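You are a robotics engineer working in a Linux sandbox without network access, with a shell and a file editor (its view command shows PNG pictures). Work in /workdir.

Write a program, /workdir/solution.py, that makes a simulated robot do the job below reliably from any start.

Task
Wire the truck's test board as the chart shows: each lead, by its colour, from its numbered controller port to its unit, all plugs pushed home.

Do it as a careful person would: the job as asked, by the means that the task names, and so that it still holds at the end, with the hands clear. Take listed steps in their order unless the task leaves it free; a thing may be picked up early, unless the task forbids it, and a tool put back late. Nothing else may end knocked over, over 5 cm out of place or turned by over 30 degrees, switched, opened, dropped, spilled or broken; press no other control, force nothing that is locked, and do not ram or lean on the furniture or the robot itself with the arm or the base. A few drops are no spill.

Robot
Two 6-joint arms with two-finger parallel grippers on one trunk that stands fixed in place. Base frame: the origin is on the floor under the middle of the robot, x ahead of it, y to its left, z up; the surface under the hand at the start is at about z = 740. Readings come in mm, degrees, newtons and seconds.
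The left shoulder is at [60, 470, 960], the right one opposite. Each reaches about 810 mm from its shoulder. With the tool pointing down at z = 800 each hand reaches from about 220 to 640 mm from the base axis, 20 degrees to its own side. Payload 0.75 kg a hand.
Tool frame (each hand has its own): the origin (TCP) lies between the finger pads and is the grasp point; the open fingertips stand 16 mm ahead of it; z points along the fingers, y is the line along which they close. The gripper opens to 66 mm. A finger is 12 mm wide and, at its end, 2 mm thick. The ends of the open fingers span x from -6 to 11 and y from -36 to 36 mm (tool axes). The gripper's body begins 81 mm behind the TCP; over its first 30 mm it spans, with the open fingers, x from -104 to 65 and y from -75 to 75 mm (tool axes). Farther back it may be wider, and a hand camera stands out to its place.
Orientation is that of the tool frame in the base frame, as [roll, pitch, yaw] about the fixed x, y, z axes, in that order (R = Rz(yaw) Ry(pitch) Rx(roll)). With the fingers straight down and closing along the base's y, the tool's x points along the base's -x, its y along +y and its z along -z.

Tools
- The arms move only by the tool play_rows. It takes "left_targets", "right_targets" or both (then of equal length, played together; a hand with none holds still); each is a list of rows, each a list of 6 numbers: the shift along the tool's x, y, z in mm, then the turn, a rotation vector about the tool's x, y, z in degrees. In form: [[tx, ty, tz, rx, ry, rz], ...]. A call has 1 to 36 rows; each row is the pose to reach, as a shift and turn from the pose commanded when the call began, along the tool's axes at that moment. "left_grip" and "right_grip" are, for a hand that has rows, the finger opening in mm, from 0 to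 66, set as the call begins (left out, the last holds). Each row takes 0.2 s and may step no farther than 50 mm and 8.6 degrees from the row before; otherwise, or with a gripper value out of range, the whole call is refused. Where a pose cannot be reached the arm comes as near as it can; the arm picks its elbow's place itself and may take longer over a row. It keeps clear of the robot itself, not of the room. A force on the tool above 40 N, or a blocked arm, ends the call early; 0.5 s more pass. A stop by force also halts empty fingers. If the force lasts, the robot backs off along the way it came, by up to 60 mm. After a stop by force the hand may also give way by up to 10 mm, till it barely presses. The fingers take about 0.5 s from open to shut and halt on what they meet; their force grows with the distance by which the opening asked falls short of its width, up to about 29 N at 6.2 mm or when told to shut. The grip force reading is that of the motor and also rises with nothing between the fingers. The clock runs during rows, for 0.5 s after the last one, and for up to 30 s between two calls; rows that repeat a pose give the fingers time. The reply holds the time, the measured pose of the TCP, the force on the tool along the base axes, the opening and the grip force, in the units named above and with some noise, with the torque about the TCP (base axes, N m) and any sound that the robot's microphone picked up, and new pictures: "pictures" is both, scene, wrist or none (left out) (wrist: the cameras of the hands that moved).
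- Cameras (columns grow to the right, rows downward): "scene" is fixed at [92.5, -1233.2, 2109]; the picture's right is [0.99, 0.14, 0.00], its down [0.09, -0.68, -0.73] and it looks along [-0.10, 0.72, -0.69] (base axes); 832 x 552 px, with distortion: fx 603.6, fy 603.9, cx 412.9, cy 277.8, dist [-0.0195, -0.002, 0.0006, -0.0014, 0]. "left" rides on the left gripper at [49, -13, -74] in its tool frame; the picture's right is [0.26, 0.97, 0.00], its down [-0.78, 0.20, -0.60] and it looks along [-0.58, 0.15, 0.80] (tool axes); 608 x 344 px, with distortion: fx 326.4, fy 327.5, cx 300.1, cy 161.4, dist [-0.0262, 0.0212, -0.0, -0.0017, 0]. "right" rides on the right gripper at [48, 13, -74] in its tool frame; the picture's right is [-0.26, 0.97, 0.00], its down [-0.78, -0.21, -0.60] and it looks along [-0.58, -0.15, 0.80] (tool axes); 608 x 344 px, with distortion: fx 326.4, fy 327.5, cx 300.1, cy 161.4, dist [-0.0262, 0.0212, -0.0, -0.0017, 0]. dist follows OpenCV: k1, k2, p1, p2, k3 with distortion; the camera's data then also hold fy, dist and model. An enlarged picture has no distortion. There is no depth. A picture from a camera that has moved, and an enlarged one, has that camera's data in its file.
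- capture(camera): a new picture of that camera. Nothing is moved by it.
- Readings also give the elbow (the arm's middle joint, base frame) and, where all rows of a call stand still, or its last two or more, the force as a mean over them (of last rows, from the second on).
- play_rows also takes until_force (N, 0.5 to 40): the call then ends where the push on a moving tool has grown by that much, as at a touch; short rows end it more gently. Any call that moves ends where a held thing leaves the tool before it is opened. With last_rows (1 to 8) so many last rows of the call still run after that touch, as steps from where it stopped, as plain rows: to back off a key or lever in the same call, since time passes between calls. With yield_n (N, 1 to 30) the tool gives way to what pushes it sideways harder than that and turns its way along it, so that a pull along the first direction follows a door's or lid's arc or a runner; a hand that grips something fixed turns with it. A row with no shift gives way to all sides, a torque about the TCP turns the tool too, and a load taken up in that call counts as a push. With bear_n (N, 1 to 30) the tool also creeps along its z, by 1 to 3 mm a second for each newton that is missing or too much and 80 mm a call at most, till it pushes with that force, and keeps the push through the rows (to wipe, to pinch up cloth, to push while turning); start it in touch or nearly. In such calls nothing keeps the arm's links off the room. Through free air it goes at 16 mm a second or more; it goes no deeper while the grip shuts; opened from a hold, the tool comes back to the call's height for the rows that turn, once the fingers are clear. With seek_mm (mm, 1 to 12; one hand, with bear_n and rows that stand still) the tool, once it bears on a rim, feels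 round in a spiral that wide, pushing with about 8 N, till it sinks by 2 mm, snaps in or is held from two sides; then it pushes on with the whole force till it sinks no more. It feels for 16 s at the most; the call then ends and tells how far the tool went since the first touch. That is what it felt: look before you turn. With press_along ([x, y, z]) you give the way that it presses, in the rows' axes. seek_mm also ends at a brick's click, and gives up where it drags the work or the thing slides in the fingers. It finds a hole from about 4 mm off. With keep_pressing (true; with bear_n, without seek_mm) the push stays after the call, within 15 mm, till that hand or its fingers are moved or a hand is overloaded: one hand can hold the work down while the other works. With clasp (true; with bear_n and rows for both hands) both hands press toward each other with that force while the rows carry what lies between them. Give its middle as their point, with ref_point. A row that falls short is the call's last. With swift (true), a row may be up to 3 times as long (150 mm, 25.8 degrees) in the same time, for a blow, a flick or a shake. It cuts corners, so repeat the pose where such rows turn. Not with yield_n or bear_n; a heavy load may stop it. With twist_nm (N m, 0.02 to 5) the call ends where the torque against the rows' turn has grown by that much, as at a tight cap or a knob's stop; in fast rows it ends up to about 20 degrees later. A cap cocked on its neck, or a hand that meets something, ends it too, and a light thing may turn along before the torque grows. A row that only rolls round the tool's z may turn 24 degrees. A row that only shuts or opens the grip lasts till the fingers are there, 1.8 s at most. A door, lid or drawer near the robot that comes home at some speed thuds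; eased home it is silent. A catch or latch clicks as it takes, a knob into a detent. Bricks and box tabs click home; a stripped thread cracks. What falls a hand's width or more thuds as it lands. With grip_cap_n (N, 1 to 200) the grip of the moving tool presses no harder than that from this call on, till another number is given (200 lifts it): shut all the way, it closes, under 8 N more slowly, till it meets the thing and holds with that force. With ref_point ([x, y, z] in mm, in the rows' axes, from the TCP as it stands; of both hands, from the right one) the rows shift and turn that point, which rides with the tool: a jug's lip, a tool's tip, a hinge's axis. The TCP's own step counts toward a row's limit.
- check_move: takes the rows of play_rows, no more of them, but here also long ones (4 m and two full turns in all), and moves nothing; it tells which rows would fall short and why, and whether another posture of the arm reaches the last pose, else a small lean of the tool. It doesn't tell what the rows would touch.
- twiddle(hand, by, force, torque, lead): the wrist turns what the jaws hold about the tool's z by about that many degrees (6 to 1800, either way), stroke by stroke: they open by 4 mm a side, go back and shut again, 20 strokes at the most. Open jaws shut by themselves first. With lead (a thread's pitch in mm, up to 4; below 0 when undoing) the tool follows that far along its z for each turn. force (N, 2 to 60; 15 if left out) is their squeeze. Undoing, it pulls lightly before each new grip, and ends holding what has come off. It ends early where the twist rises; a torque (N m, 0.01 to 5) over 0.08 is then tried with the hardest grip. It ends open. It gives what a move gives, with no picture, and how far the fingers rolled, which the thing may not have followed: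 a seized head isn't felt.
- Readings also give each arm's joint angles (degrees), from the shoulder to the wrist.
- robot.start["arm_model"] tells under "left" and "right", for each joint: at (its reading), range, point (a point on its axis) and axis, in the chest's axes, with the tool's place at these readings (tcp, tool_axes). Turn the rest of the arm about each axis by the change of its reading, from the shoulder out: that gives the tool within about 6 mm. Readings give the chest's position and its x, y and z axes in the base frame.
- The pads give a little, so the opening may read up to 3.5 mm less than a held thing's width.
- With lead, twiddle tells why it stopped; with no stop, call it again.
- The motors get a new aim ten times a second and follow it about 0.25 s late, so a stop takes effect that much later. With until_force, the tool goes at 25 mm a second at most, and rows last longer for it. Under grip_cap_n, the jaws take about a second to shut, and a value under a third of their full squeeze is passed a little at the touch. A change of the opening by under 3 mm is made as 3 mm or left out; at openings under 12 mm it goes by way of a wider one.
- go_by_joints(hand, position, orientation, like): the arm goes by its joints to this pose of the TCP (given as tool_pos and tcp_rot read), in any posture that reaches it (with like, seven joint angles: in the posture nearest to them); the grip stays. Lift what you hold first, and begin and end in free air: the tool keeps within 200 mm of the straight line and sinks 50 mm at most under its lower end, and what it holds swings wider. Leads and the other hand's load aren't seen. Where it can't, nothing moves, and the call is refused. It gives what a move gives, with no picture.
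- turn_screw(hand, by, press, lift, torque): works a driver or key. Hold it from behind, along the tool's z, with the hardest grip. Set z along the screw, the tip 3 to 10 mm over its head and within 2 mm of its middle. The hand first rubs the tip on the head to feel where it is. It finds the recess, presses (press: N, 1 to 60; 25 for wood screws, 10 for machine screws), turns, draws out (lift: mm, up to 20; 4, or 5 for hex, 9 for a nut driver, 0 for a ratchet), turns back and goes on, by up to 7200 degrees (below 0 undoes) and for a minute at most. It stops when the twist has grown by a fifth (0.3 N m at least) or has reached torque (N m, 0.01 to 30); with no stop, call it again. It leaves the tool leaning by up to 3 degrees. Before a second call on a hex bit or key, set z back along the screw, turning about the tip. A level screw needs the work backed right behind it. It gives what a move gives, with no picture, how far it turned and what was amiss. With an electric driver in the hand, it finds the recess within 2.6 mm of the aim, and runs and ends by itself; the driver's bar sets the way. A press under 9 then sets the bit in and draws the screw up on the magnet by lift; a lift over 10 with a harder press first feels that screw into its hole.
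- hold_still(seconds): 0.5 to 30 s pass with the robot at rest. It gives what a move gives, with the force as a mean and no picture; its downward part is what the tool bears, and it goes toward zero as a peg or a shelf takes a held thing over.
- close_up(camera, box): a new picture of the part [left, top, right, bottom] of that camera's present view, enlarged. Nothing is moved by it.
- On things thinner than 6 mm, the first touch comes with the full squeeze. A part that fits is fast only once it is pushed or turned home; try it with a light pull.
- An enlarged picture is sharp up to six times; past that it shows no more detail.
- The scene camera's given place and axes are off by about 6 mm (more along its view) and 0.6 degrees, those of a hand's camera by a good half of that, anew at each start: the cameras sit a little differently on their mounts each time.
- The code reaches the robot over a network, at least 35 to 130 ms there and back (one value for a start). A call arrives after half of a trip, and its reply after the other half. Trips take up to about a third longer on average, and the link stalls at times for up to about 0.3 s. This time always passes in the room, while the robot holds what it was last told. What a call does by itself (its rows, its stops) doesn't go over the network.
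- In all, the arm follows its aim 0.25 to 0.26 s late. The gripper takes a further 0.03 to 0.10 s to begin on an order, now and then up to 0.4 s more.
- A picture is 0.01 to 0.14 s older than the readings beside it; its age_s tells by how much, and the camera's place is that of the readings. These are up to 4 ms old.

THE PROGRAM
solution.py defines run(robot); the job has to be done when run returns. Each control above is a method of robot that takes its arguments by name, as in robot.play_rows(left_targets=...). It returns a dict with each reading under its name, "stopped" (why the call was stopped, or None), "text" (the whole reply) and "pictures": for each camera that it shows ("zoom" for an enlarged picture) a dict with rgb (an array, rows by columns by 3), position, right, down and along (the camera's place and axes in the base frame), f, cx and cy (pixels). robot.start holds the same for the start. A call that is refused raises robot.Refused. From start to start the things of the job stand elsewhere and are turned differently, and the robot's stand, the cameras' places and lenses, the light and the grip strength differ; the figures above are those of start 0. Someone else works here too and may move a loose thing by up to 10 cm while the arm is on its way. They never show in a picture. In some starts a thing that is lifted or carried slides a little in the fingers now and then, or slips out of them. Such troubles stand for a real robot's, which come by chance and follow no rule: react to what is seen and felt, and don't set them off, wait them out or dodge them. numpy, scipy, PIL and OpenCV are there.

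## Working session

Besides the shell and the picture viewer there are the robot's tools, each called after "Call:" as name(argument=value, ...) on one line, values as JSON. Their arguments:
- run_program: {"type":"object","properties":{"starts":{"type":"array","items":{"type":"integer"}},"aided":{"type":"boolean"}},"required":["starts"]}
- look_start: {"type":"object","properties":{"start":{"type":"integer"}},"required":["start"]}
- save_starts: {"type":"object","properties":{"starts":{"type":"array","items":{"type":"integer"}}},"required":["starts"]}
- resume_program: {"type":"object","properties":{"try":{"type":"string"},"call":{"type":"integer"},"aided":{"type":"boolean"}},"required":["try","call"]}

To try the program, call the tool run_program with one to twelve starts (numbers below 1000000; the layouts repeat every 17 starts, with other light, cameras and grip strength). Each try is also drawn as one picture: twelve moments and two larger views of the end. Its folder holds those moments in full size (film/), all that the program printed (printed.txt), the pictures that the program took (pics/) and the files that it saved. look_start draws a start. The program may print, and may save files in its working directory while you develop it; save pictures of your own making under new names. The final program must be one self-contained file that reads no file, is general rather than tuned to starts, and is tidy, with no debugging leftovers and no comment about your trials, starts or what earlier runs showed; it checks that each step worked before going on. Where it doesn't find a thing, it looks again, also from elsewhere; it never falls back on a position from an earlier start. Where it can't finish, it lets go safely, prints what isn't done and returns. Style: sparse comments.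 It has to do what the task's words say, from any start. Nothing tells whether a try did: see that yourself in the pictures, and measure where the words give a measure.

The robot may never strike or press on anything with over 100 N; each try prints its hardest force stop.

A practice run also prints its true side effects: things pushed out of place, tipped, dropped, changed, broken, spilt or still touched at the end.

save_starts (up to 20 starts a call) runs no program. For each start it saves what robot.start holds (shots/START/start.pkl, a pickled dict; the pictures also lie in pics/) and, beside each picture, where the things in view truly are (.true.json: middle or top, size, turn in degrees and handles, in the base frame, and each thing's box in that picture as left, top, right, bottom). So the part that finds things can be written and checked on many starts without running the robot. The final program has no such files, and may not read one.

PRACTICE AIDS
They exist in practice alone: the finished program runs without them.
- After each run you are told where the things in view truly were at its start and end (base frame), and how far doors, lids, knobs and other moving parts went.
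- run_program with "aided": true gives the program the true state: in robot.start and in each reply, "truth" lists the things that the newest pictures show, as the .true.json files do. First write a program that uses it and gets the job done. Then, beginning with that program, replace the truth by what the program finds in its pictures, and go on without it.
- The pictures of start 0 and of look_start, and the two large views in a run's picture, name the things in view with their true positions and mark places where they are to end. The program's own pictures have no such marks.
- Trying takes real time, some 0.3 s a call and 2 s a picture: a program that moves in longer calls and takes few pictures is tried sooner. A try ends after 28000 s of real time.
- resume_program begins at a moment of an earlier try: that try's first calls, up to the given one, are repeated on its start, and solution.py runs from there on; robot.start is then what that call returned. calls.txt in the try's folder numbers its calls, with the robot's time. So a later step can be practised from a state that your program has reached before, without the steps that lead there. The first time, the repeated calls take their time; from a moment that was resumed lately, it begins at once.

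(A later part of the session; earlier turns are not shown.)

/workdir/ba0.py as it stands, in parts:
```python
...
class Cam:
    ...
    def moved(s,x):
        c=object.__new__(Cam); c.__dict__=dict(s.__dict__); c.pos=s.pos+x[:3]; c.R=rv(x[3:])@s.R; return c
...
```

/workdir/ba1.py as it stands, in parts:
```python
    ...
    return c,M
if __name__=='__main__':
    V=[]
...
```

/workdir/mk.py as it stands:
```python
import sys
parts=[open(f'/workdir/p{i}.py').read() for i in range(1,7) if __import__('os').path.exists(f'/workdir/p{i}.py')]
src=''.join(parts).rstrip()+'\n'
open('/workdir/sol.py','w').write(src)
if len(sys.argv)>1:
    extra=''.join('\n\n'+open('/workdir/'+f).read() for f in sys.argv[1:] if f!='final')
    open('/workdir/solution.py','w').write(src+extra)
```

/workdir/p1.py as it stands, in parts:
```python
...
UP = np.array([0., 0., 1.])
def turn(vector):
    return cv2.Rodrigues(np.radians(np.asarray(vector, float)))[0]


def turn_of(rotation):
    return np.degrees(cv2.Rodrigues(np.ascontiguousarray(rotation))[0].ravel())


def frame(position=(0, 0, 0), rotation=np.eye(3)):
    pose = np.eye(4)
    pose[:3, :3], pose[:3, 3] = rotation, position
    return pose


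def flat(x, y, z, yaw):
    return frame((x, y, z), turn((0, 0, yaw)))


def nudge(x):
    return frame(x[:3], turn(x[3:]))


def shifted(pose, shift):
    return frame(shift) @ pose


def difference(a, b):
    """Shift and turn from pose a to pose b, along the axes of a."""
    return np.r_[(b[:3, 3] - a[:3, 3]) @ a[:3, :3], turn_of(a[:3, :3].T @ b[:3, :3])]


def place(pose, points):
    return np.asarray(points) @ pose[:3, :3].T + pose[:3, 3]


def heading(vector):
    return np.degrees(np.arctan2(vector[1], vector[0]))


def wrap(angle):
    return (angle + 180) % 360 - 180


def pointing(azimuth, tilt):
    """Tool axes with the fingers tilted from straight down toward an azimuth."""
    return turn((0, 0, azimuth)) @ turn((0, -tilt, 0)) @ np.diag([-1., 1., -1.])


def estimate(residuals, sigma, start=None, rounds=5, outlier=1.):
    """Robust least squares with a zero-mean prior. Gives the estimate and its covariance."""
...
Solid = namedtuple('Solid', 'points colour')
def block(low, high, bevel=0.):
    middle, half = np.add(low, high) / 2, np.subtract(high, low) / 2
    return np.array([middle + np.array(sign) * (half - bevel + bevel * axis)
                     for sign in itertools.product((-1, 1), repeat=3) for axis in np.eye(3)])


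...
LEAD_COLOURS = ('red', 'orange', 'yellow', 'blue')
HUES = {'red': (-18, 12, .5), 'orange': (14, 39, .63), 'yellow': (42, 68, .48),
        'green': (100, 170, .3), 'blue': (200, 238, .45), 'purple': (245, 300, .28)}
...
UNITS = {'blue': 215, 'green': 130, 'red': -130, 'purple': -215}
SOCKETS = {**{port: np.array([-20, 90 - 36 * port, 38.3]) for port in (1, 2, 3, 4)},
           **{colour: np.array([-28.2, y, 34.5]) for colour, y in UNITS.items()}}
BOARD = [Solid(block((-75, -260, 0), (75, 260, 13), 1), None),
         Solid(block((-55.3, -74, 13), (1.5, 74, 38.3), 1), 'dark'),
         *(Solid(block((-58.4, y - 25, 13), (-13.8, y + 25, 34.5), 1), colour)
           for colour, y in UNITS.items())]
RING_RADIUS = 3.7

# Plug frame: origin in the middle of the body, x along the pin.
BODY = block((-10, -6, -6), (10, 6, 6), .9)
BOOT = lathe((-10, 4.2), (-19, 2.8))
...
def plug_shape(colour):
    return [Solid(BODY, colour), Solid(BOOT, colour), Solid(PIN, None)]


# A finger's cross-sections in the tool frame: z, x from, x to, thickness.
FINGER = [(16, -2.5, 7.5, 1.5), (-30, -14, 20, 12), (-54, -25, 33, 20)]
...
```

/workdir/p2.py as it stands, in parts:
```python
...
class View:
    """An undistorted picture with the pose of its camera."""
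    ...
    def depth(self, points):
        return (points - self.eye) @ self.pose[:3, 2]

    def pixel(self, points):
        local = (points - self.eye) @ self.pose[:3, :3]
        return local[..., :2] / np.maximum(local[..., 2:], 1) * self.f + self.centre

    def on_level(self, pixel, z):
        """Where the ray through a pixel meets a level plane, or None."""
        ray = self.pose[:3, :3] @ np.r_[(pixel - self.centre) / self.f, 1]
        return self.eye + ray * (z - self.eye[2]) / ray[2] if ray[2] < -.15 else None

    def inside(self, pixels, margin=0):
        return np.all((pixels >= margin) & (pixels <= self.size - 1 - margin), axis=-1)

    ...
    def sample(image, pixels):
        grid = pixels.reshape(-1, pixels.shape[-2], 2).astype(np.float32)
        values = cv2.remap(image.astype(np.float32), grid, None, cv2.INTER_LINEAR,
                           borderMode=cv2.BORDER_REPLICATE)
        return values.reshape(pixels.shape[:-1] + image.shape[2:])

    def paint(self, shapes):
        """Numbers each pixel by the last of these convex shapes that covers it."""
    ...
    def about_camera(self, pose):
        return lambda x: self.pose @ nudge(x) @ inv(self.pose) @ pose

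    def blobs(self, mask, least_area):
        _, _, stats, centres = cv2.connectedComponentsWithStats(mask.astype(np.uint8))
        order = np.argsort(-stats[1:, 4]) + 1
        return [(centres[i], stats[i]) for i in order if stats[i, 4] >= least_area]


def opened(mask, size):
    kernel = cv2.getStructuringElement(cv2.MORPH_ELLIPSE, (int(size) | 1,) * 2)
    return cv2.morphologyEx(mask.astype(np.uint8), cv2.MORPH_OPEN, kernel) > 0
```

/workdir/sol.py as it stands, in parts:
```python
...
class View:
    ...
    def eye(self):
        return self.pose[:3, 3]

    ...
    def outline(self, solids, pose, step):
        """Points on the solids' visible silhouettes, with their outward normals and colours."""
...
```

```bash
cd /workdir && python - <<'E'
s=open('p1.py').read()
i=s.index("# A finger's cross-sections")
s=s[:i]+'''def held(slant):
    """Pose in the tool frame of a plug taken with the fingers slanted toward its pin."""
    return frame((5, 0, 12), turn((0, -slant, 0)) @ np.diag([1., -1., -1.]))


def upright(socket, azimuth):
    """Pose on the board of a plug that was pushed home by a hand pointing along an azimuth."""
    axes = np.array([[0., 0., -1.], [0., -1., 0.], [-1., 0., 0.]])
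    return frame(SOCKETS[socket] + 10 * UP, turn((0, 0, azimuth)) @ axes)


# A finger's cross-sections in the tool frame: z, x from and to, y from and to beyond the gap.
FINGER = np.array([(16, -.7, 9.2, 0, 1.8), (-22.4, -14.15, 17, 3.65, 18.4), (-54, -25, 33, 6, 24)])


def finger(side, gap, levels=FINGER[:, 0]):
    sections = [[np.interp(-z, -FINGER[:, 0], column) for column in FINGER.T] for z in levels]
    return np.array([(x, side * (gap / 2 + y), z) for z, x0, x1, y0, y1 in sections
                     for x in (x0, (x0 + x1) / 2, x1) for y in (y0, y1)])


'''
s=s.replace("RING_RADIUS = 3.7\n","""RING_RADIUS = 3.7
BACK_ROW = ((8, -250, 0), (70, 250, 60))
CHART_ROOM = ((150, -600, 0), (500, 600, 280))
""")
open('p1.py','w').write(s)
E
cat > p3.py <<'E'
# ---------------------------------------------------------------- the arms

UPPER_ARM, FOREARM, HAND, ELBOW_BEND = 305.85, 300., 199.7, 11.23
LIMITS = np.array([(-175, 175), (-104, 70), (2, 178), (-175, 175), (10, 126), (-175, 175)], float)
TOOL_AXES = np.array([[0., 0., 1.], [0., 1., 0.], [-1., 0., 0.]])
STIFFNESS = np.array([2, 3.7, 5, 2, 2.5, .4])  # N m per degree


class Link:
    """The robot, with its latest readings."""

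    def __init__(self, robot):
        self.robot, self.readings = robot, robot.start

    def call(self, tool, **arguments):
        reply = getattr(self.robot, tool)(**arguments)
        if 'left_tool_pos' in reply:
            self.readings = reply
        return reply


class Arm:
    """One arm. Joint angles q are true ones: the motors' readings plus calibrated offsets."""

    def __init__(self, link, name):
        self.link, self.name, self.side = link, name, 1 if name == 'left' else -1
        self.shoulder = np.array([60., 470. * self.side, 960.])
        axes = np.column_stack([(.2562 * self.side, .9666, 0), (-.7758, .2057 * self.side, -.5965),
                                (-.5766, .1528 * self.side, .8026)])
        self.given_mount = frame((48.65, -13 * self.side, -73.3 + .6 * self.side), turn(turn_of(axes)))
        self.mount, self.offsets = self.given_mount, np.zeros(6)
        # Where each joint comes to rest beyond its command, after moving down or up its range.
        self.lag = np.array([[.17, 2.5, .8, .3, .3, .2], [-.17, .25, -.1, -.2, -.3, -.2]])
        self.command = self.q

    def chain(self, q):
        """Elbow, wrist and tool pose."""
        base = turn((0, 0, -self.side * q[0]))
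        elbow = self.shoulder + base @ turn((0, q[1] + ELBOW_BEND, 0))[:, 2] * UPPER_ARM
        forearm = base @ turn((0, q[1] + q[2] - 90, 0))
        wrist = elbow + forearm[:, 0] * FOREARM
        axes = (forearm @ turn((-self.side * q[3], 0, 0)) @ turn((0, q[4], 0))
                @ turn((-self.side * q[5], 0, 0)) @ TOOL_AXES)
        return elbow, wrist, frame(wrist + axes[:, 2] * HAND, axes)

    def forward(self, q):
        return self.chain(q)[2]

    def inverse(self, pose):
        wrist = pose[:3, 3] - pose[:3, 2] * HAND - self.shoulder
        span = np.clip(norm(wrist), 50, UPPER_ARM + FOREARM - .1)

        def corner(a, b, opposite):
            return np.degrees(np.arccos((a * a + b * b - opposite ** 2) / (2 * a * b)))

        lift = heading((wrist[2], norm(wrist[:2]))) - corner(UPPER_ARM, span, FOREARM)
        bend = 180 - corner(UPPER_ARM, FOREARM, span)
        forearm = turn((0, 0, heading(wrist))) @ turn((0, lift + bend - 90, 0))
        m = forearm.T @ pose[:3, :3] @ TOOL_AXES.T
        return np.array([-self.side * heading(wrist), lift - ELBOW_BEND, bend + ELBOW_BEND,
                         -self.side * heading((-m[2, 0], m[1, 0])),
                         heading((m[0, 0], norm(m[1:, 0]))),
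                         -self.side * heading((m[0, 2], m[0, 1]))])

    def strain(self, q):
        """A cost that grows toward the joints' limits and toward a stretched arm."""
        read = q - self.offsets
        room = np.minimum(read - LIMITS[:, 0], LIMITS[:, 1] - read)
        room[2] = min(room[2], (q[2] - ELBOW_BEND - 18) / 2)
        return np.inf if room.min() < 2 else np.sum(np.maximum(0, 1 - room / 16) ** 2) * 3

    def spheres(self, q, gap):
        """Rows of x, y, z and radius that cover the arm; those of the fingers have no radius."""
        elbow, wrist, pose = self.chain(q)
        tips = np.vstack([finger(side, gap, (16, 9, 2, -6, -14, -22, -32, -43, -54, -68))
                          for side in (1, -1)])
        body = np.array([(55, -13 * self.side, -81, 16), (-90, 0, -112, 33), (-50, 0, -135, 22),
                         *((0, y, -95, 25) for y in range(-60, 61, 20)),
                         *((0, 0, z, 35) for z in (-130, -165, -200))], float)
        links = np.vstack([np.linspace(wrist, elbow, 7)[1:], np.linspace(elbow, self.shoulder, 6)[1:]])
        return np.vstack([np.c_[place(pose, tips), np.zeros(len(tips))],
                          np.c_[place(pose, body[:, :3]), body[:, 3]],
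                          np.c_[links, np.full(len(links), 38)]])

    def reading(self, name):
        return self.link.readings[f'{self.name}_{name}']

    @property
    def q(self):
        roll, pitch, yaw = self.reading('tcp_rot')
        axes = turn((0, 0, yaw)) @ turn((0, pitch, 0)) @ turn((roll, 0, 0))
        fine = self.inverse(frame(self.reading('tool_pos'), axes))
        rough = np.delete(self.reading('joint angles'), 2)
        return (fine if np.abs(fine - rough).max() < .5 else rough) + self.offsets

    @property
    def pose(self):
        return self.forward(self.q)

    @property
    def gap(self):
        return self.reading('finger_gap')

    def view(self, target=None, zoom=1):
        """A picture from the hand's camera; with a zoom, of the part around a target."""
        if zoom > 1:
            whole = self.link.robot.start['pictures'][self.name]
            size = np.array(whole['rgb'].shape[1::-1])
            local = place(inv(self.pose @ self.mount), target)
            middle = local[:2] / local[2] * whole['f'] + (whole['cx'], whole['cy'])
            corner = np.clip(middle - size / zoom / 2, 0, size - size / zoom)
            box = np.r_[corner, corner + size / zoom].tolist()
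            view = View(self.link.call('close_up', camera=self.name, box=box)['pictures']['zoom'])
        else:
            view = View(self.link.call('capture', camera=self.name)['pictures'][self.name])
        view.tool = self.pose
        given = self.forward(self.q - self.offsets) @ self.given_mount
        view.pose = view.tool @ self.mount @ inv(given) @ view.pose
        view.blockers = [place(view.tool, finger(side, self.gap)) for side in (1, -1)]
        return view

    def aimed(self, target, azimuth, tilt, distance):
        """Joint angles at which the camera looks at a target."""
        axes = pointing(azimuth, tilt)
        return self.inverse(frame(target - axes @ place(self.mount, (0, 0, distance)), axes))

    def line(self, start, pose):
        """Joint angles along a straight line of the tool, or None where it can't be followed."""
        first = self.forward(start)
        step = difference(first, pose)
        count = 1 + int(max(norm(step[:3]) / 8, norm(step[3:]) / 3))
        path = np.array([start] + [self.inverse(first @ nudge(step * (i + 1) / count))
                                   for i in range(count)])
        jumps = np.abs(np.diff(path, axis=0)).max() > 30
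        return None if jumps or self.strain(path[-1]) == np.inf else path

    def swing(self, start, end, rise=0):
        """A path on which the wrist joints turn evenly while the tool keeps near a straight line."""
        a, b = self.forward(start)[:3, 3], self.forward(end)[:3, 3]
        path = np.linspace(start, end, 17)
        for q, t in zip(path[1:-1], np.linspace(0, 1, 17)[1:-1]):
            goal = a + (b - a) * t + UP * rise * min(1, 1.5 * np.sin(np.pi * t))
            q[:3] += estimate(lambda x: self.forward(q + np.r_[x, 0, 0, 0])[:3, 3] - goal,
                              [.5] * 3, rounds=2, outlier=1e4)[0]
        return path

    def play(self, commands, grip=None):
        """Plays commanded joint angles as rows. Gives the last reply."""
        for first in range(0, len(commands), 36):
            origin = self.forward(self.command)
            batch = commands[first:first + 36]
            rows = [difference(origin, self.forward(c)).tolist() for c in batch]
            grips = {} if grip is None else {f'{self.name}_grip': grip}
            reply = self.link.call('play_rows', **{f'{self.name}_targets': rows}, **grips)
            self.command = batch[-1]
            if reply['stopped']:
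                self.command = self.q - self.offsets - self.lag.mean(0)
                break
        return reply

    def follow(self, path, grip=None, pace=22):
        """Follows a path of joint angles, leading each joint by its lag. True if it arrived."""
        poses = [self.forward(q) for q in path]
        steps = np.array([difference(a, b) for a, b in zip(poses, poses[1:])])
        effort = np.r_[0, np.cumsum(np.max([norm(steps[:, :3], axis=1) / pace,
                                            norm(steps[:, 3:], axis=1) / 5,
                                            np.abs(np.diff(path, axis=0)).max(1) / 7], axis=0) + 1e-6)]
        marks = np.linspace(0, effort[-1], int(effort[-1]) + 2)
        marks = np.insert(marks, -1, marks[-1] - marks[1] / 4)
        path = np.column_stack([np.interp(marks, effort, joint) for joint in np.transpose(path)])
        lag, commands = path[0] - self.offsets - self.command, []
        for before, q in zip(path, path[1:]):
            wanted = np.where(q > before, self.lag[1], self.lag[0])
            lag = np.where(np.abs(q - before) > .004, lag + np.clip(wanted - lag, -1.4, 1.4), lag)
            commands.append(q - self.offsets - lag)
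        if self.play(commands + commands[-1:], grip)['stopped']:
            return False
        error = self.q - path[-1]
        for joint, travel in enumerate(path[-1] - path[-3]):
            if abs(travel) > .15 and abs(error[joint]) < 1.5:
                self.lag[int(travel > 0), joint] += error[joint] / 2
        return np.abs(error).max() < 5

    def move(self, pose, grip=None, pace=22):
        path = self.line(self.q, pose)
        return path is not None and self.follow(path, grip, pace)

    def grip(self, gap):
        return self.play([self.command] * 4, gap)

    def press(self, pose, force):
        """Aims at a pose with a downward push, led by each joint's give under that push."""
        q = self.inverse(pose)
        height = self.forward(q)[2, 3]
        lever = np.array([self.forward(q + d)[2, 3] - height for d in np.eye(6)]) / np.radians(1000)
        lag = np.where(lever < 0, self.lag[1], self.lag[0])
        lag = np.where(np.abs(lever) > .03, lag, self.q - self.offsets - self.command)
        command = q - self.offsets - lag - lever * force / STIFFNESS
        return self.play(list(np.linspace(self.command, command, 4)[1:]) + [command] * 2)

    def anchor(self):
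        """Commands the present place outright, so that later rows start from a known pose."""
        command = self.q - self.offsets - self.lag.mean(0)
        pose = self.forward(command)
        angles = [heading((pose[2, 2], pose[2, 1])), -np.degrees(np.arcsin(pose[2, 0])),
                  heading(pose[:2, 0])]
        try:
            self.link.call('go_by_joints', hand=self.name, position=pose[:3, 3].tolist(),
                           orientation=[float(a) for a in angles],
                           like=np.insert(command, 2, 0).tolist())
            self.command = command
        except self.link.robot.Refused:
            pass


E
cat > p4.py <<'E'
# ---------------------------------------------------------------- finding things in a picture

Plug = namedtuple('Plug', 'colour pose score')


def fit_fingers(view, arm):
    """The shift and turn of the camera on its mount, from the outline of the fingertips."""
    tips = [Solid(finger(side, arm.gap, FINGER[:2, 0]), 'dark') for side in (1, -1)]
    blockers, view.blockers = view.blockers, []
    fits = [view.fit(tips, lambda x: view.pose @ inv(arm.given_mount @ nudge(x + (0, 0, z, 0, 0, 0))),
                     (3, 3, 6, .4, .4, .4), 1.5, (12, 7, 4, 3), search=24) for z in (-7, 0, 7)]
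    view.blockers = blockers
    best = max(fits, key=lambda fit: fit.count)
    return best._replace(x=difference(arm.given_mount, inv(best.pose) @ view.pose))


def fit_board(view, guess, spread=1., free=SOCKETS):
    return view.fit(BOARD, view.about_camera(guess), np.array([3, 3, 4, .6, .6, .6]) * spread, 4,
                    (12, 7, 5, 3, 3), search=21, rings=[SOCKETS[socket] for socket in free])


def board_guesses(view, level):
    """Poses of the board that would explain two or more coloured patches as its units."""
    patches = []
    for colour in UNITS:
        patches.append([None])
        for centre, stats in view.blobs(opened(view.masks[colour], view.f / 50), 150)[:5]:
            spot = view.on_level(centre, level + 26)
            if spot is not None and 700 < stats[4] * (view.depth(spot) / view.f) ** 2 < 6000:
                patches[-1].append((centre, spot))
    guesses = []
    for choice in itertools.product(*patches):
        pairs = [((-36, y, 26), *patch) for y, patch in zip(UNITS.values(), choice) if patch]
        if len(pairs) < 2:
            continue
        model, pixels, spots = map(np.array, zip(*pairs))
        yaw = wrap(heading(spots[0] - spots[-1]) - 90)
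        if abs(yaw) > 45 or abs(norm(spots[0] - spots[-1]) / norm(model[0] - model[-1]) - 1) > .3:
            continue
        rough = flat(*(spots.mean(0) - turn((0, 0, yaw)) @ model.mean(0)), yaw)

        def where(x):
            return view.about_camera(rough @ flat(x[0], x[1], 0, x[2]))(x[3:])

        def misses(x):
            return (view.pixel(place(where(x), model)) - pixels).ravel() / 3

        x, _ = estimate(misses, (200, 200, 30, 8, 8, 8, 3, 3, 3), outlier=100)
        guesses.append((np.sum(misses(x) ** 2) + np.sum((x[6:] / 3) ** 2) - 10 * len(pairs), where(x)))
    return [pose for _, pose in sorted(guesses, key=lambda guess: guess[0])[:4]]


def find_board(view, level, guess=None, free=SOCKETS):
    def good(fit):
        return fit.support > .5 and fit.count > 50

    if guess is not None:
        fit = fit_board(view, guess, 2, free)
        if good(fit):
            return fit
    fits = [fit_board(view, pose, 4, free) for pose in board_guesses(view, level)]
    return max(filter(good, fits), key=lambda fit: fit.count, default=None)


def plug_score(view, colour, pose):
    """How well a plug and the start of its cable at this pose match the colour in a picture."""
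    middle = view.pixel(pose[:3, 3])
    scale = view.f / view.depth(pose[:3, 3])
    low = np.maximum(middle - 45 * scale, 0).astype(int)
    mask = view.masks[colour][low[1]:int(middle[1] + 45 * scale), low[0]:int(middle[0] + 45 * scale)]

    def share(*shapes, without=0):
        canvas = np.zeros(mask.shape, np.uint8)
        for points in shapes:
            corners = (view.pixel(place(pose, points)) - low) * 8
            cv2.fillConvexPoly(canvas, cv2.convexHull(corners.astype(np.int32)), 1, shift=3)
        canvas &= np.uint8(1) - without
        return canvas, (mask & (canvas > 0)).sum() / max(canvas.sum(), 1)

    body, filled = share(BODY, BOOT)
    _, spilt = share(block((-22, -12, -6), (24, 12, 6)), without=body)
    _, cable = share(block((-32, -7, -4), (-21, 7, 2)), without=body)
    return filled - 2 * spilt + min(cable, .15) - .15


def find_plugs(view, level, hidden, colours=LEAD_COLOURS):
    """The plugs that lie on a level surface, leaving out the pixels of some shapes."""
    free = view.paint(hidden + view.blockers) == 0
    plugs = []
    for colour in colours:
        width = cv2.distanceTransform((view.masks[colour] & free).astype(np.uint8), cv2.DIST_L2, 5)
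        rows, columns = np.nonzero((width == cv2.dilate(width, np.ones((11, 11)))) & (width > 2.5))
        taken = []
        for row, column in sorted(zip(rows, columns), key=lambda at: -width[at])[:60]:
            spot = view.on_level(np.array([column, row]), level + 6)
            if spot is None or any(norm(spot - other) < 12 for other in taken):
                continue
            scale = view.f / view.depth(spot)
            if not 4.2 < width[row, column] / scale < 11.5:
                continue
            taken.append(spot)
            rough = max((flat(*spot, yaw) @ frame((along, 0, 0))
                         for yaw in range(0, 360, 15) for along in (-3, 2, 7)),
                        key=lambda pose: plug_score(view, colour, pose))
            fit = view.fit(plug_shape(colour), lambda x: rough @ flat(*x), (5, 5, 1, 12), 1.5,
                           (max(3, 4 * scale), max(3, 2 * scale), 2))
            score = plug_score(view, colour, fit.pose)
            if score > .5 and view.inside(view.pixel(place(fit.pose, BODY)), 2).all():
                plugs.append(Plug(colour, fit.pose, score))
    return plugs


def cable_points(view, colour, level, hidden):
    """Places on a level surface that show a lead's colour in a thin line."""
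    mask = view.masks[colour] & (view.paint(hidden + view.blockers) == 0)
    mask &= ~opened(mask, 18 * view.f / (view.eye[2] - level))
    pixels = np.argwhere(mask[::2, ::2])[:, ::-1] * 2
    spots = [view.on_level(pixel, level + 2) for pixel in pixels]
    return np.reshape([spot for spot in spots if spot is not None], (-1, 3))


def read_chart(view, board):
    """{lead colour: (port, unit colour)} from the chart's rows, or None where it isn't plain."""
    across, up = np.meshgrid(np.arange(350., -350, -1), np.arange(380., 10, -1))
    pixels = view.pixel(place(board, np.dstack([170 + .4 * up, across, up])))
    seen = view.inside(pixels) & (view.sample(view.paint(view.blockers), pixels) == 0)
    masks = {colour: (view.sample(view.masks[colour], pixels) > .5) & seen for colour in HUES}
    solid = {colour: opened(cv2.morphologyEx(mask.astype(np.uint8), cv2.MORPH_CLOSE, np.ones((7, 7))), 17)
             for colour, mask in masks.items()}
    choices = [[(colour, centre, stats) for centre, stats in view.blobs(solid[colour], 700)[:3]]
               for colour in UNITS]
    for tiles in itertools.product(*choices):
        tiles = sorted(tiles, key=lambda tile: tile[1][1])
        steps = np.diff([centre for _, centre, _ in tiles], axis=0)
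        if np.abs(steps - steps.mean(0)).max() > 14 or not 25 < steps[:, 1].mean() < 80:
            continue
        wiring = {}
        for port, (unit, (_, row), stats) in enumerate(tiles, 1):
            half = steps[:, 1].mean() * .42
            band = np.s_[int(row - half):int(row + half), max(0, stats[0] - 45):max(0, stats[0] - 5)]
            lengths = {colour: masks[colour][band].any(0).sum() for colour in LEAD_COLOURS}
            lead = max(lengths, key=lengths.get)
            if lengths[lead] > 25 and sum(lengths.values()) < 1.4 * lengths[lead]:
                wiring[lead] = (port, unit)
        if len(wiring) == len(LEAD_COLOURS):
            return wiring
    return None


E
cat > p5.py <<'E'
# ---------------------------------------------------------------- the bench: what stands where

Sighting = namedtuple('Sighting', 'arm read camera whiten')


def whitening(covariance, floor):
    return np.linalg.cholesky(inv(covariance + np.diag(np.square(floor)))).T


def box_distance(points, boxes):
    """Distance of each point from the nearest of some boxes, given as pairs of corners."""
    low, high = np.transpose(boxes, (1, 0, 2))
    beyond = np.maximum(low - points[:, None], points[:, None] - high)
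    return (norm(np.maximum(beyond, 0), axis=2) + np.minimum(beyond.max(2), 0)).min(1)


class Bench:
    """Keeps the places of the board and the plugs, and moves the hands about to look at them."""

    def __init__(self, robot):
        self.link = Link(robot)
        self.arms = [Arm(self.link, 'left'), Arm(self.link, 'right')]
        self.board, self.level = None, 740.
        self.seated = {}  # socket: Plug, its pose in the board frame
        self.loose, self.cables = [], {}

    def other(self, arm):
        return self.arms[arm is self.arms[0]]

    def boxes(self):
        """What stands on and behind the board, in its frame."""
        shapes = [solid.points for solid in BOARD]
        shapes += [place(plug.pose, np.vstack([BODY, BOOT])) for plug in self.seated.values()]
        return [(points.min(0), points.max(0)) for points in shapes] + [BACK_ROW, CHART_ROOM]

    def arm_room(self, arm, spheres):
        """Distance of an arm's spheres from the other arm and from the trunk."""
        other = self.other(arm)
        theirs = other.spheres(other.q, other.gap)
        apart = norm(spheres[:, None, :3] - theirs[:, :3], axis=2) - spheres[:, 3:] - theirs[:, 3]
        return min(apart.min(), (norm(spheres[:, :2], axis=1) - spheres[:, 3]).min() - 110)

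    def board_room(self, spheres):
        local = place(inv(self.board), spheres[:, :3])
        return (box_distance(local, self.boxes()) - spheres[:, 3]).min()

    def air_room(self, arm, q):
        """How far an arm keeps out of the space that the leads, the chart and the other arm need."""
        spheres = arm.spheres(q, arm.gap)
        room = min((spheres[:, 2] - spheres[:, 3]).min() - self.level - 130,
                   self.arm_room(arm, spheres) - 35)
        if self.board is not None:
            arches = ((-120, -260, 0), (60, 260, 170 if self.seated else 90))
            local = place(inv(self.board), spheres[:, :3])
            room = min(room, (box_distance(local, [arches, CHART_ROOM]) - spheres[:, 3]).min())
        return room

    def travel(self, arm, q, grip=None):
        """Takes an empty hand through free air. True if it arrived."""
        least = min(0, self.air_room(arm, arm.q), self.air_room(arm, q)) - 5
        for rise in (None, 0, 60, 120):
            path = np.linspace(arm.q, q, 17) if rise is None else arm.swing(arm.q, q, rise)
            if all(self.air_room(arm, step) > least and arm.strain(step) < np.inf for step in path[1:]):
                return arm.follow(path, grip, pace=28)
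        return False

    def park(self, arm):
        q = arm.inverse(frame((320, 450 * arm.side, self.level + 290), pointing(0, 10)))
        if np.abs(q - arm.q).max() > 5:
            if not self.travel(arm, q, 66):
                arm.move(shifted(arm.pose, (-30, 60 * arm.side, 40)))
                self.travel(arm, q, 66)
            arm.anchor()

    def face(self, arm, target, azimuth, tilt, distance, cost=lambda q: 0):
        """Turns the camera to a target, from as near the wished direction as the arm can."""
        options = []
        for a, t, d in itertools.product((0, -1, 1, -2, 2), (0, -1, 1, 2, 3), (0, -1, 1, 2, 3)):
            q = arm.aimed(target, azimuth + 15 * a, tilt + 10 * t, distance + 50 * d)
            if arm.strain(q) < np.inf:
                options.append(((abs(a) + abs(t) + abs(d)) / 2 + arm.strain(q) + cost(q), q))
        options.sort(key=lambda option: option[0])
        clear = (q for _, q in options if self.air_room(arm, q) > 0)
        return any(self.travel(arm, q, 66) for q in itertools.islice(clear, 8))

    def on_board(self, *point):
        return place(self.board, point)

    def free_sockets(self):
        return [socket for socket in SOCKETS if socket not in self.seated]

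    def calibrate(self):
        """Finds the board, and from its pictures the joints' offsets and the cameras' mounts."""
        self.board, sightings, fingers = None, [], {}

        def sight(arm):
            view = arm.view()
            fit = fit_fingers(view, arm)
            if fit.count > (fingers[arm].count if arm in fingers else 50):
                fingers[arm] = fit
            known = any(sighting.arm is arm for sighting in sightings)
            fit = find_board(view, self.level, self.board if known else None, self.free_sockets())
            if fit:
                sightings.append(Sighting(arm, arm.q - arm.offsets, inv(fit.pose) @ view.pose,
                                          whitening(4 * fit.covariance, [.6] * 3 + [.12] * 3)))
                self.adjust(sightings, fingers)
            return fit

        for arm in self.arms:
            self.park(self.other(arm))
            s = arm.side
            for x, y in ((520, 0), (520, 200 * s), (380, 0), (520, -200 * s), (640, 100 * s)):
                if self.face(arm, (x, y, self.level), -60 * s, 10, 470) and sight(arm):
                    break
            if self.board is None:
                continue
            for y, azimuth, tilt, distance in ((40, -70, 10, 330), (110, -90, -25, 330), (60, -10, 30, 280),
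                                               (150, 0, 0, 280), (110, 90, -25, 330)):
                if self.face(arm, self.on_board(-30, y * s, 30), azimuth * s, tilt, distance):
                    sight(arm)
        if any(sum(sighting.arm is arm for sighting in sightings) < 3 for arm in self.arms):
            return False
        return len(fingers) == 2 and self.adjust(sightings, fingers) < 3

    def adjust(self, sightings, fingers):
        """Fits both arms and the board to all sightings. Gives the worst sighting's misfit."""
        first = sightings[0]
        seen = first.arm.forward(first.read) @ first.arm.given_mount @ inv(first.camera)
        rough = flat(seen[0, 3], seen[1, 3], 740, heading(seen[:, 0]))

        def residuals(x):
            board, own = rough @ flat(*x[24:]), dict(zip(self.arms, x[:24].reshape(2, 12)))
            misses = [whiten @ difference(board @ camera, arm.forward(read + own[arm][:6])
                                          @ arm.given_mount @ nudge(own[arm][6:]))
                      for arm, read, camera, whiten in sightings]
            return np.concatenate(misses + [whitening(4 * fit.covariance, [.1] * 3 + [.02] * 3)
                                            @ (own[arm][6:] - fit.x) for arm, fit in fingers.items()])

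        sigma = [1.5, 1.5, 1.5, 3, 3, 4, 3, 3, 6, .4, .4, .4] * 2 + [100, 100, 2, 20]
        x, _ = estimate(residuals, sigma, rounds=3, outlier=1e4)
        x, _ = estimate(residuals, sigma, x, rounds=3, outlier=3)
        for arm, own in zip(self.arms, x[:24].reshape(2, 12)):
            arm.offsets, arm.mount = own[:6], arm.given_mount @ nudge(own[6:])
        self.board = rough @ flat(*x[24:])
        self.level = self.board[2, 3]
        return np.sqrt(np.mean(residuals(x).reshape(-1, 6) ** 2, axis=1)).max()

    def read_chart(self):
        """The wiring on which two pictures of the chart agree."""
        readings = []
        for y, distance in ((0, 480), (-90, 420), (90, 420), (0, 560), (-180, 480), (180, 480)):
            for arm in reversed(self.arms):
                self.park(self.other(arm))
                if self.face(arm, self.on_board(230, y, 150), -15 * arm.side, 35, distance):
                    wiring = read_chart(arm.view(), self.board)
                    if wiring and wiring in readings:
                        return wiring
                    readings.append(wiring)
        return None

    def track_board(self, view):
        """Finds the board in a picture and takes over its place if it has moved."""
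        fit = find_board(view, self.level, self.board, self.free_sockets())
        if fit and fit.count > 90:
            near = place(inv(self.board), view.on_level(view.centre, self.level + 30))
            near = np.clip(near, (-50, -220, 30), (0, 220, 30))
            if norm((place(fit.pose, near) - place(self.board, near))[:2]) > 6:
                self.board = flat(fit.pose[0, 3], fit.pose[1, 3], self.level, heading(fit.pose[:, 0]))
        return fit

    def hidden(self):
        return [place(self.board, block(*box)) for box in self.boxes()]

    def survey(self, wanted):
        """Looks for loose plugs until the wanted number of each colour is found."""
        found = []
        self.cables = {colour: np.zeros((0, 3)) for colour in LEAD_COLOURS}
        middle = (self.board[0, 3] + 180) / 2
        looks = [(middle, 230, 90, -25, 400), (middle, 40, -90, -15, 380),
                 (middle + 130, 280, 90, -25, 380), (middle - 60, 140, -90, -25, 300),
                 (middle + 60, 120, 0, -10, 300), (middle, 450, 90, -20, 380)]
        for pair in (looks[:2], looks[2:4], looks[4:]):
            for arm in self.arms:
                self.park(self.other(arm))
                for x, y, azimuth, tilt, distance in pair:
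                    if not self.face(arm, (x, y * arm.side, self.level), azimuth * arm.side, tilt, distance):
                        continue
                    view = arm.view()
                    self.track_board(view)
                    found += find_plugs(view, self.level, self.hidden(), [c for c in wanted if wanted[c]])
                    for colour, points in self.cables.items():
                        self.cables[colour] = np.vstack(
                            [points, cable_points(view, colour, self.level, self.hidden())])
            self.loose = []
            for plug in sorted(found, key=lambda plug: -plug.score):
                same = [other for other in self.loose if other.colour == plug.colour]
                if len(same) < wanted[plug.colour] and all(
                        norm(other.pose[:3, 3] - plug.pose[:3, 3]) > 20 for other in same):
                    self.loose.append(plug)
            if len(self.loose) == sum(wanted.values()):
                break


E
cat > dev.py <<'E'
import pickle, time, traceback, os
np.set_printoptions(precision=2, suppress=True, linewidth=170)
LOG = open('log.txt', 'w')
VIEWS = []
def log(*a):
    print(*a, file=LOG, flush=True)
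_view = Arm.view
def view_(self, *a, **k):
    v = _view(self, *a, **k)
    v.n = len(VIEWS)
    VIEWS.append(dict(arm=self.name, rgb=v.rgb, f=v.f, centre=v.centre, pose=v.pose, tool=v.tool, blockers=v.blockers, q=self.q, offsets=self.offsets, mount=self.mount, gap=self.gap, truth=self.link.truth, call=self.link.n, board=BENCH[0].board, seated={k:tuple(p) for k,p in BENCH[0].seated.items()}))
    return v
Arm.view = view_
BENCH = [None]
_call = Link.call
Link.n = 0; Link.truth = None
def call_(self, tool, **k):
    self.n += 1
    try: r = _call(self, tool, **k)
    except self.robot.Refused as e:
        log('REFUSED', self.n, tool, e); raise
    if r.get('truth'): self.truth = r['truth']
    if r.get('stopped'): log('STOPPED', self.n, r['stopped'])
    for l in r.get('text', '').split('\n'):
        if 'heard' in l: log('  call', self.n, l)
    return r
Link.call = call_
def spy(owner, name, show):
    f = owner[name] if isinstance(owner, dict) else getattr(owner, name)
    def g(*a, **k):
        r = f(*a, **k)
        s = show(r, *a, **k)
        if s is not None: log(f'[{BENCH[0].link.n} v{len(VIEWS)-1}]', name, *s)
        return r
    if isinstance(owner, dict): owner[name] = g
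    else: setattr(owner, name, g)
def fs(f): return ('none',) if f is None else (f.x, round(f.support, 2), f.count)
def ps(p): return f'{p.colour}({p.pose[0,3]:.0f},{p.pose[1,3]:.0f},{p.pose[2,3]:.0f} {heading(p.pose[:,0]):.0f} s{p.score:.2f})'
G = globals()
spy(G, 'fit_fingers', lambda r, *a: fs(r))
spy(G, 'find_board', lambda r, *a, **k: fs(r))
spy(G, 'find_plugs', lambda r, *a, **k: [ps(p) for p in r])
spy(G, 'read_chart', lambda r, *a, **k: [r])
spy(Bench, 'adjust', lambda r, s, *a: [round(r, 2), s.board[:3, 3], round(heading(s.board[:, 0]), 1)])
spy(Bench, 'calibrate', lambda r, s: [r] + [x for a in s.arms for x in (a.offsets, difference(a.given_mount, a.mount))])
spy(Bench, 'face', lambda r, s, arm, *a, **k: None if r else ['FAILED', arm.name, *a])
spy(Bench, 'survey', lambda r, s, w: [ps(p) for p in s.loose])
_init = Bench.__init__
def init_(self, robot):
    BENCH[0] = self; _init(self, robot)
Bench.__init__ = init_
def dump():
    for v in VIEWS: v['rgb'] = cv2.imencode('.png', v['rgb'], [cv2.IMWRITE_PNG_COMPRESSION, 1])[1]
    pickle.dump(VIEWS, open('views.pkl', 'wb'))
E
cat > e1.py <<'E'
def run(robot):
    t=time.process_time()
    try:
        b = Bench(robot)
        ok=b.calibrate()
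        w=b.read_chart()
        b.survey({c: 2 for c in LEAD_COLOURS})
        print(ok,w is not None,len(b.loose),round(time.process_time()-t), b.link.readings['clock'])
    except Exception:
        traceback.print_exc(file=LOG); print('crash')
    finally:
        dump(); LOG.flush()
E
python mk.py dev.py e1.py && python -c "import sol"
```

```text
(no output)
```

Call:
run_program(starts=[0], aided=true)

```text
start 0: the program ran to its end; ended at 213 s after 86 calls; force stops 0; side effects: none; picture: runs/012_start0/film.png
truly, at the start (base frame, mm): orange lead middle [363.0, 22.0, 743.0]; orange plug middle [376.0, 194.0, 746.0], turned -84.0 degrees; orange plug middle [351.0, -150.0, 746.0], turned -107.0 degrees; yellow lead middle [277.0, 9.0, 743.0]; yellow plug middle [273.0, 182.0, 746.0], turned -79.0 degrees; yellow plug middle [279.0, -163.0, 746.0], turned -108.0 degrees; red lead middle [428.0, 51.0, 743.0]; red plug middle [444.0, 224.0, 746.0], turned -70.0 degrees; red plug middle [411.0, -120.0, 746.0], turned -125.0 degrees; blue lead middle [378.0, -67.0, 743.0]; blue plug middle [408.0, 103.0, 746.0], turned -67.0 degrees; blue plug middle [338.0, -234.0, 746.0], turned -127.0 degrees; test board middle [572.0, -1.0, 768.0], turned -95.0 degrees; printed battery cover middle [430.0, 360.0, 749.0], turned -85.0 degrees
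truly, at the end (base frame, mm): orange lead middle [363.0, 22.0, 743.0]; orange plug middle [376.0, 194.0, 746.0], turned -84.0 degrees; orange plug middle [351.0, -150.0, 746.0], turned -107.0 degrees; yellow lead middle [277.0, 9.0, 743.0]; yellow plug middle [273.0, 182.0, 746.0], turned -79.0 degrees; yellow plug middle [279.0, -163.0, 746.0], turned -108.0 degrees; red lead middle [428.0, 51.0, 743.0]; red plug middle [444.0, 224.0, 746.0], turned -70.0 degrees; red plug middle [411.0, -120.0, 746.0], turned -125.0 degrees; blue lead middle [378.0, -67.0, 743.0]; blue plug middle [408.0, 103.0, 746.0], turned -67.0 degrees; blue plug middle [338.0, -234.0, 746.0], turned -127.0 degrees; spares box inner wall middle [316.0, 550.0, 741.0], turned to -0.0 degrees (shut 90.0, open 0.0); spares box wall top middle [345.0, 550.0, 741.0], turned to -0.0 degrees (shut 90.0, open 0.0); spares box front wall middle [374.0, 550.0, 741.0], turned to -0.0 degrees (shut 90.0, open 0.0); spares box right side middle [464.0, 437.0, 741.0], turned to -0.0 degrees (shut 90.0, open 0.0)
truly, parts that move: spares box right front ear turns from 90 (shut) to 0 (open) degrees: -0 at the start, -0 to -0 on the way, -0 at the end; spares box right side turns from 90 (shut) to 0 (open) degrees: -0 at the start, -0 to -0 on the way, -0 at the end; spares box right back ear turns from 90 (shut) to 0 (open) degrees: 0 at the start, 0 to 0 on the way, 0 at the end; spares box right lid wing turns from 90 (shut) to 0 (open) degrees: 0 at the start, 0 to 0 on the way, 0 at the end; spares box back wall turns from 90 (shut) to 0 (open) degrees: -0 at the start, -0 to -0 on the way, -0 at the end; spares box inner wall turns from 90 (shut) to 0 (open) degrees: -0 at the start, -0 to -0 on the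 way, -0 at the end; spares box front wall turns from 90 (shut) to 0 (open) degrees: -0 at the start, -0 to -0 on the way, -0 at the end; spares box left front ear turns from 90 (shut) to 0 (open) degrees: -0 at the start, -0 to -0 on the way, -0 at the end
True False 8 14 213.2
```

```bash
cd /workdir && cat runs/012_start0/log.txt | cut -c1-220; cat > vw.py <<'E'
from sol import *
import pickle, sys, glob
np.set_printoptions(precision=2, suppress=True, linewidth=170)
def folder(r):
    return r if '/' in r else sorted(glob.glob(f'/workdir/runs/{r}*'))[0]
def load(r): return pickle.load(open(folder(r)+'/views.pkl','rb'))
def mkview(d):
    rgb=cv2.imdecode(d['rgb'],1)
    v=View(dict(rgb=rgb,f=d['f'],cx=d['centre'][0],cy=d['centre'][1],position=d['pose'][:3,3],right=d['pose'][:3,0],down=d['pose'][:3,1],along=d['pose'][:3,2]))
    v.blockers=d['blockers']; v.tool=d['tool']; return v
def draw(v,im,solids,pose,step,col=(0,255,255)):
    P,N,C=v.outline(solids,pose,step)
    for u in v.pixel(place(pose,P)): cv2.circle(im,(int(u[0]*4),int(u[1]*4)),4,col,-1,cv2.LINE_AA,2)
def sheet(ims,cols,w,out='v/a.png'):
    ims=[cv2.resize(im,(w,int(w*344/608)),interpolation=cv2.INTER_AREA) for im in ims]
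    while len(ims)%cols: ims.append(ims[0]*0)
    cv2.imwrite('/workdir/'+out,np.vstack([np.hstack(ims[i:i+cols]) for i in range(0,len(ims),cols)]))
def label(im,t):
    im=np.ascontiguousarray(im[::-1,::-1]); cv2.putText(im,t,(4,24),0,.8,(0,255,255),2); return im
if __name__=='__main__':
    V=load(sys.argv[1]); cols,w=int(sys.argv[2]),int(sys.argv[3]); ks=[]
    for a in sys.argv[4:]:
        ks+=list(range(int(a.split('-')[0]),int(a.split('-')[-1])+1))
    ims=[]
    for k in ks:
        if k>=len(V): break
        d=V[k]; v=mkview(d); im=np.ascontiguousarray(v.rgb[...,::-1])
        for solids,pose,step in d.get('draw',[]): draw(v,im,[Solid(*s) for s in solids],pose,step)
        ims.append(label(im,f"{k} {d['arm'][0]}"))
    sheet(ims,cols,w)
E
python vw.py 012 5 300 0-29
```

```text
[4 v0] fit_fingers [ 1.22 -1.19  1.93  0.13  0.   -0.29] 0.65 120
[4 v0] find_board [-10.02   3.44   1.86  -0.14   0.97   1.43] 0.71 433
[4 v0] adjust 0.08 [592.56  18.89 740.02] 0.0
[6 v1] fit_fingers [ 1.07 -1.16  1.93  0.17  0.1  -0.25] 0.66 122
[6 v1] find_board [-8.89  7.39 10.66  0.55  0.25  0.05] 0.85 479
[6 v1] adjust 0.32 [564.69  -9.47 740.27] -6.2
[8 v2] fit_fingers [ 1.1  -1.13  1.92  0.17  0.08 -0.25] 0.65 120
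[8 v2] find_board [ 4.99  2.25  0.2   0.28 -0.81 -0.35] 0.87 509
[8 v2] adjust 1.23 [567.42  -9.73 741.5 ] -6.1
[10 v3] fit_fingers [ 1.18 -1.16  1.9   0.15  0.06 -0.24] 0.67 126
[10 v3] find_board [-5.65  3.88 -1.81  0.79  0.46 -0.08] 0.83 253
[10 v3] adjust 1.29 [567.5   -9.73 741.52] -6.0
[12 v4] fit_fingers [ 1.28 -1.03  1.74  0.19  0.   -0.25] 0.57 105
[12 v4] find_board [ 0.67 -0.41 -1.91  0.16  0.14  0.31] 0.88 278
[12 v4] adjust 1.45 [565.71  -9.82 741.58] -6.2
[14 v5] fit_fingers [ 1.21 -0.97  1.8   0.22  0.05 -0.26] 0.65 119
[14 v5] find_board [-5.24 -3.63  1.69 -0.98  0.98 -0.19] 0.87 412
[14 v5] adjust 1.63 [565.25  -9.73 742.04] -6.3
[18 v6] fit_fingers [-0.55  1.31  5.93 -0.03  0.24  0.11] 0.68 123
[18 v6] find_board [ 2.85 -5.7  -5.26 -0.84 -0.28 -1.02] 0.78 475
[18 v6] adjust 1.63 [569.47  -5.16 742.01] -5.8
[20 v7] fit_fingers [-0.46  1.09  5.95 -0.19  0.17  0.13] 0.67 122
[20 v7] find_board [ 0.87  1.12  0.53  0.13  0.1  -0.06] 0.85 457
[20 v7] adjust 1.63 [570.07  -4.52 741.99] -5.7
[22 v8] fit_fingers [-0.58  1.24  5.84 -0.11  0.25  0.13] 0.66 121
[22 v8] find_board [-5.34  0.37  0.01 -0.15  0.92  0.33] 0.9 481
[22 v8] adjust 1.63 [570.41  -4.01 742.28] -5.7
[24 v9] fit_fingers [-0.59  1.14  5.86 -0.16  0.24  0.12] 0.66 119
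[24 v9] find_board [ 0.51 -2.36 -2.17 -0.3   0.57 -0.04] 0.9 299
[24 v9] adjust 1.62 [569.43  -5.42 742.51] -5.8
[26 v10] fit_fingers [-0.56  1.2   5.84 -0.14  0.21  0.11] 0.63 113
[26 v10] find_board [-1.41 -1.26 -2.54 -0.07  0.39 -0.05] 0.76 213
[26 v10] adjust 1.63 [569.19  -5.86 742.37] -5.8
[28 v11] fit_fingers [-0.67  1.33  5.81 -0.08  0.25  0.11] 0.61 111
[28 v11] find_board [ 4.5  -5.12 -0.33 -0.68 -1.11 -0.15] 0.95 417
[28 v11] adjust 1.63 [569.7   -5.56 742.24] -5.7
[28 v11] adjust 1.63 [569.7   -5.56 742.24] -5.7
[28 v11] calibrate True [-0.63 -0.47  0.29  2.94  0.59 -6.25] [ 0.98 -1.29  1.97  0.06  0.16 -0.22] [-0.73 -0.44  0.23  0.56  2.14 -2.12] [-0.39  1.3   5.98 -0.05  0.16  0.11]
[30 v12] read_chart None
[34 v13] read_chart None
[38 v14] read_chart None
[42 v15] read_chart None
[46 v16] read_chart None
[50 v17] read_chart None
[54 v18] read_chart None
[58 v19] read_chart None
[62 v20] read_chart None
[66 v21] read_chart None
[70 v22] read_chart None
[74 v23] read_chart None
[76 v24] find_board [-2.99 -0.51  1.22 -0.21  0.52  0.16] 0.93 107
[76 v24] find_plugs red(440,220,748 83 s0.84) orange(373,191,748 85 s0.61) yellow(271,180,748 79 s0.60) blue(403,100,748 75 s0.88)
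[79 v25] find_board [ 1.23 -3.52 -0.75 -0.65 -0.09  0.16] 0.88 328
[79 v25] find_plugs red(407,-126,748 -96 s0.69) red(407,-127,748 -96 s0.69) orange(375,189,748 85 s0.71) orange(347,-157,748 -89 s0.58) yellow(274,-169,748 -90 s0.86) blue(405,98,748 74 s0.85) blue(334,-241,748 -112 s0.7
[83 v26] find_board [ 3.24  1.25 -2.12  0.33 -0.61 -0.45] 0.97 144
[83 v26] find_plugs red(406,-122,748 -95 s0.82) orange(346,-152,748 -90 s0.52) yellow(275,-165,748 -88 s0.83) blue(333,-235,748 -112 s0.90)
[86 v27] find_board [23.52 -1.74  8.57 -0.16 -3.73 -1.22] 0.78 263
[86 v27] find_plugs red(409,-122,748 -93 s0.80) orange(348,-152,748 -89 s0.73) orange(374,194,748 86 s0.57) yellow(276,-165,748 -89 s0.92) yellow(270,181,748 92 s0.84) blue(406,102,748 75 s0.88)
[86 v27] survey yellow(276,-165,748 -89 s0.92) blue(333,-235,748 -112 s0.90) blue(403,100,748 75 s0.88) yellow(270,181,748 92 s0.84) red(440,220,748 83 s0.84) red(406,-122,748 -95 s0.82) orange(348,-152,748 -89 s0.73) or
```

View /workdir/v/a.png

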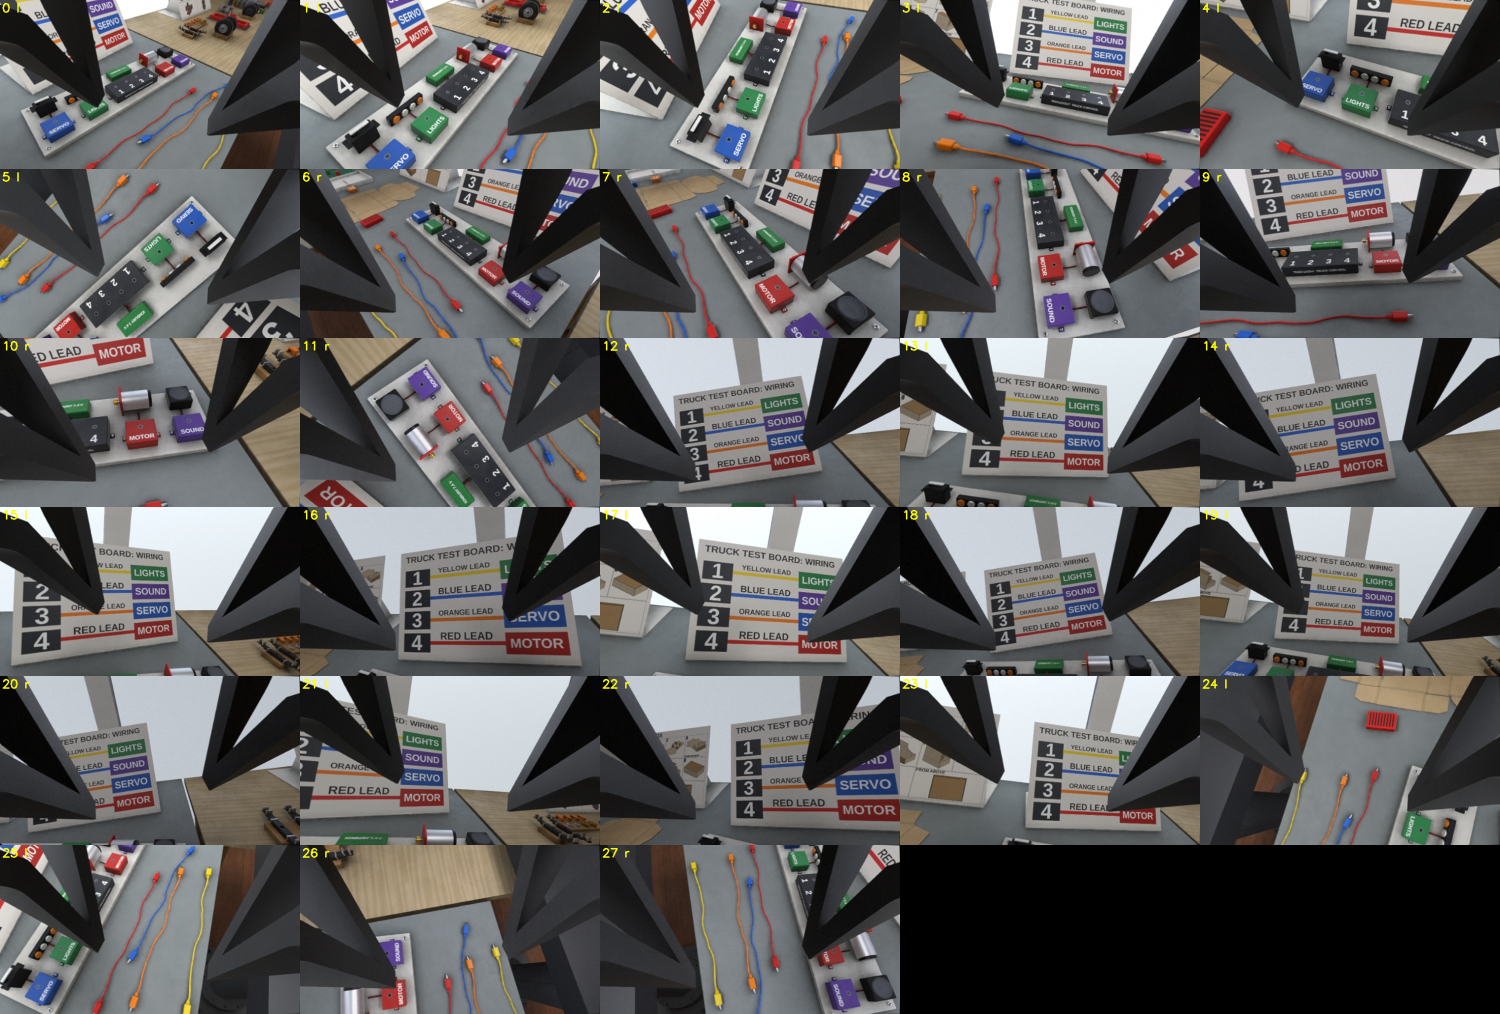

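```bash
cd /workdir && cat > t.py <<'E'
from vw import *
V=load('012'); ims=[]
for k in (12,13,18):
    v=mkview(V[k]); board=V[k]['board']
    across, up = np.meshgrid(np.arange(350., -350, -1), np.arange(380., 10, -1))
    pixels = v.pixel(place(board, np.dstack([170 + .4 * up, across, up])))
    im=v.sample(v.rgb,pixels).astype(np.uint8)[...,::-1]; m=np.zeros_like(im)
    for c,col in dict(red=(0,0,255),orange=(0,140,255),yellow=(0,255,255),green=(0,255,0),blue=(255,0,0),purple=(255,0,160)).items():
        m[v.sample(v.masks[c],pixels)>.5]=col
    ims.append(np.hstack([im,m]))
cv2.imwrite('v/a.png',np.vstack(ims))
E
python t.py
```

```text
(no output)
```

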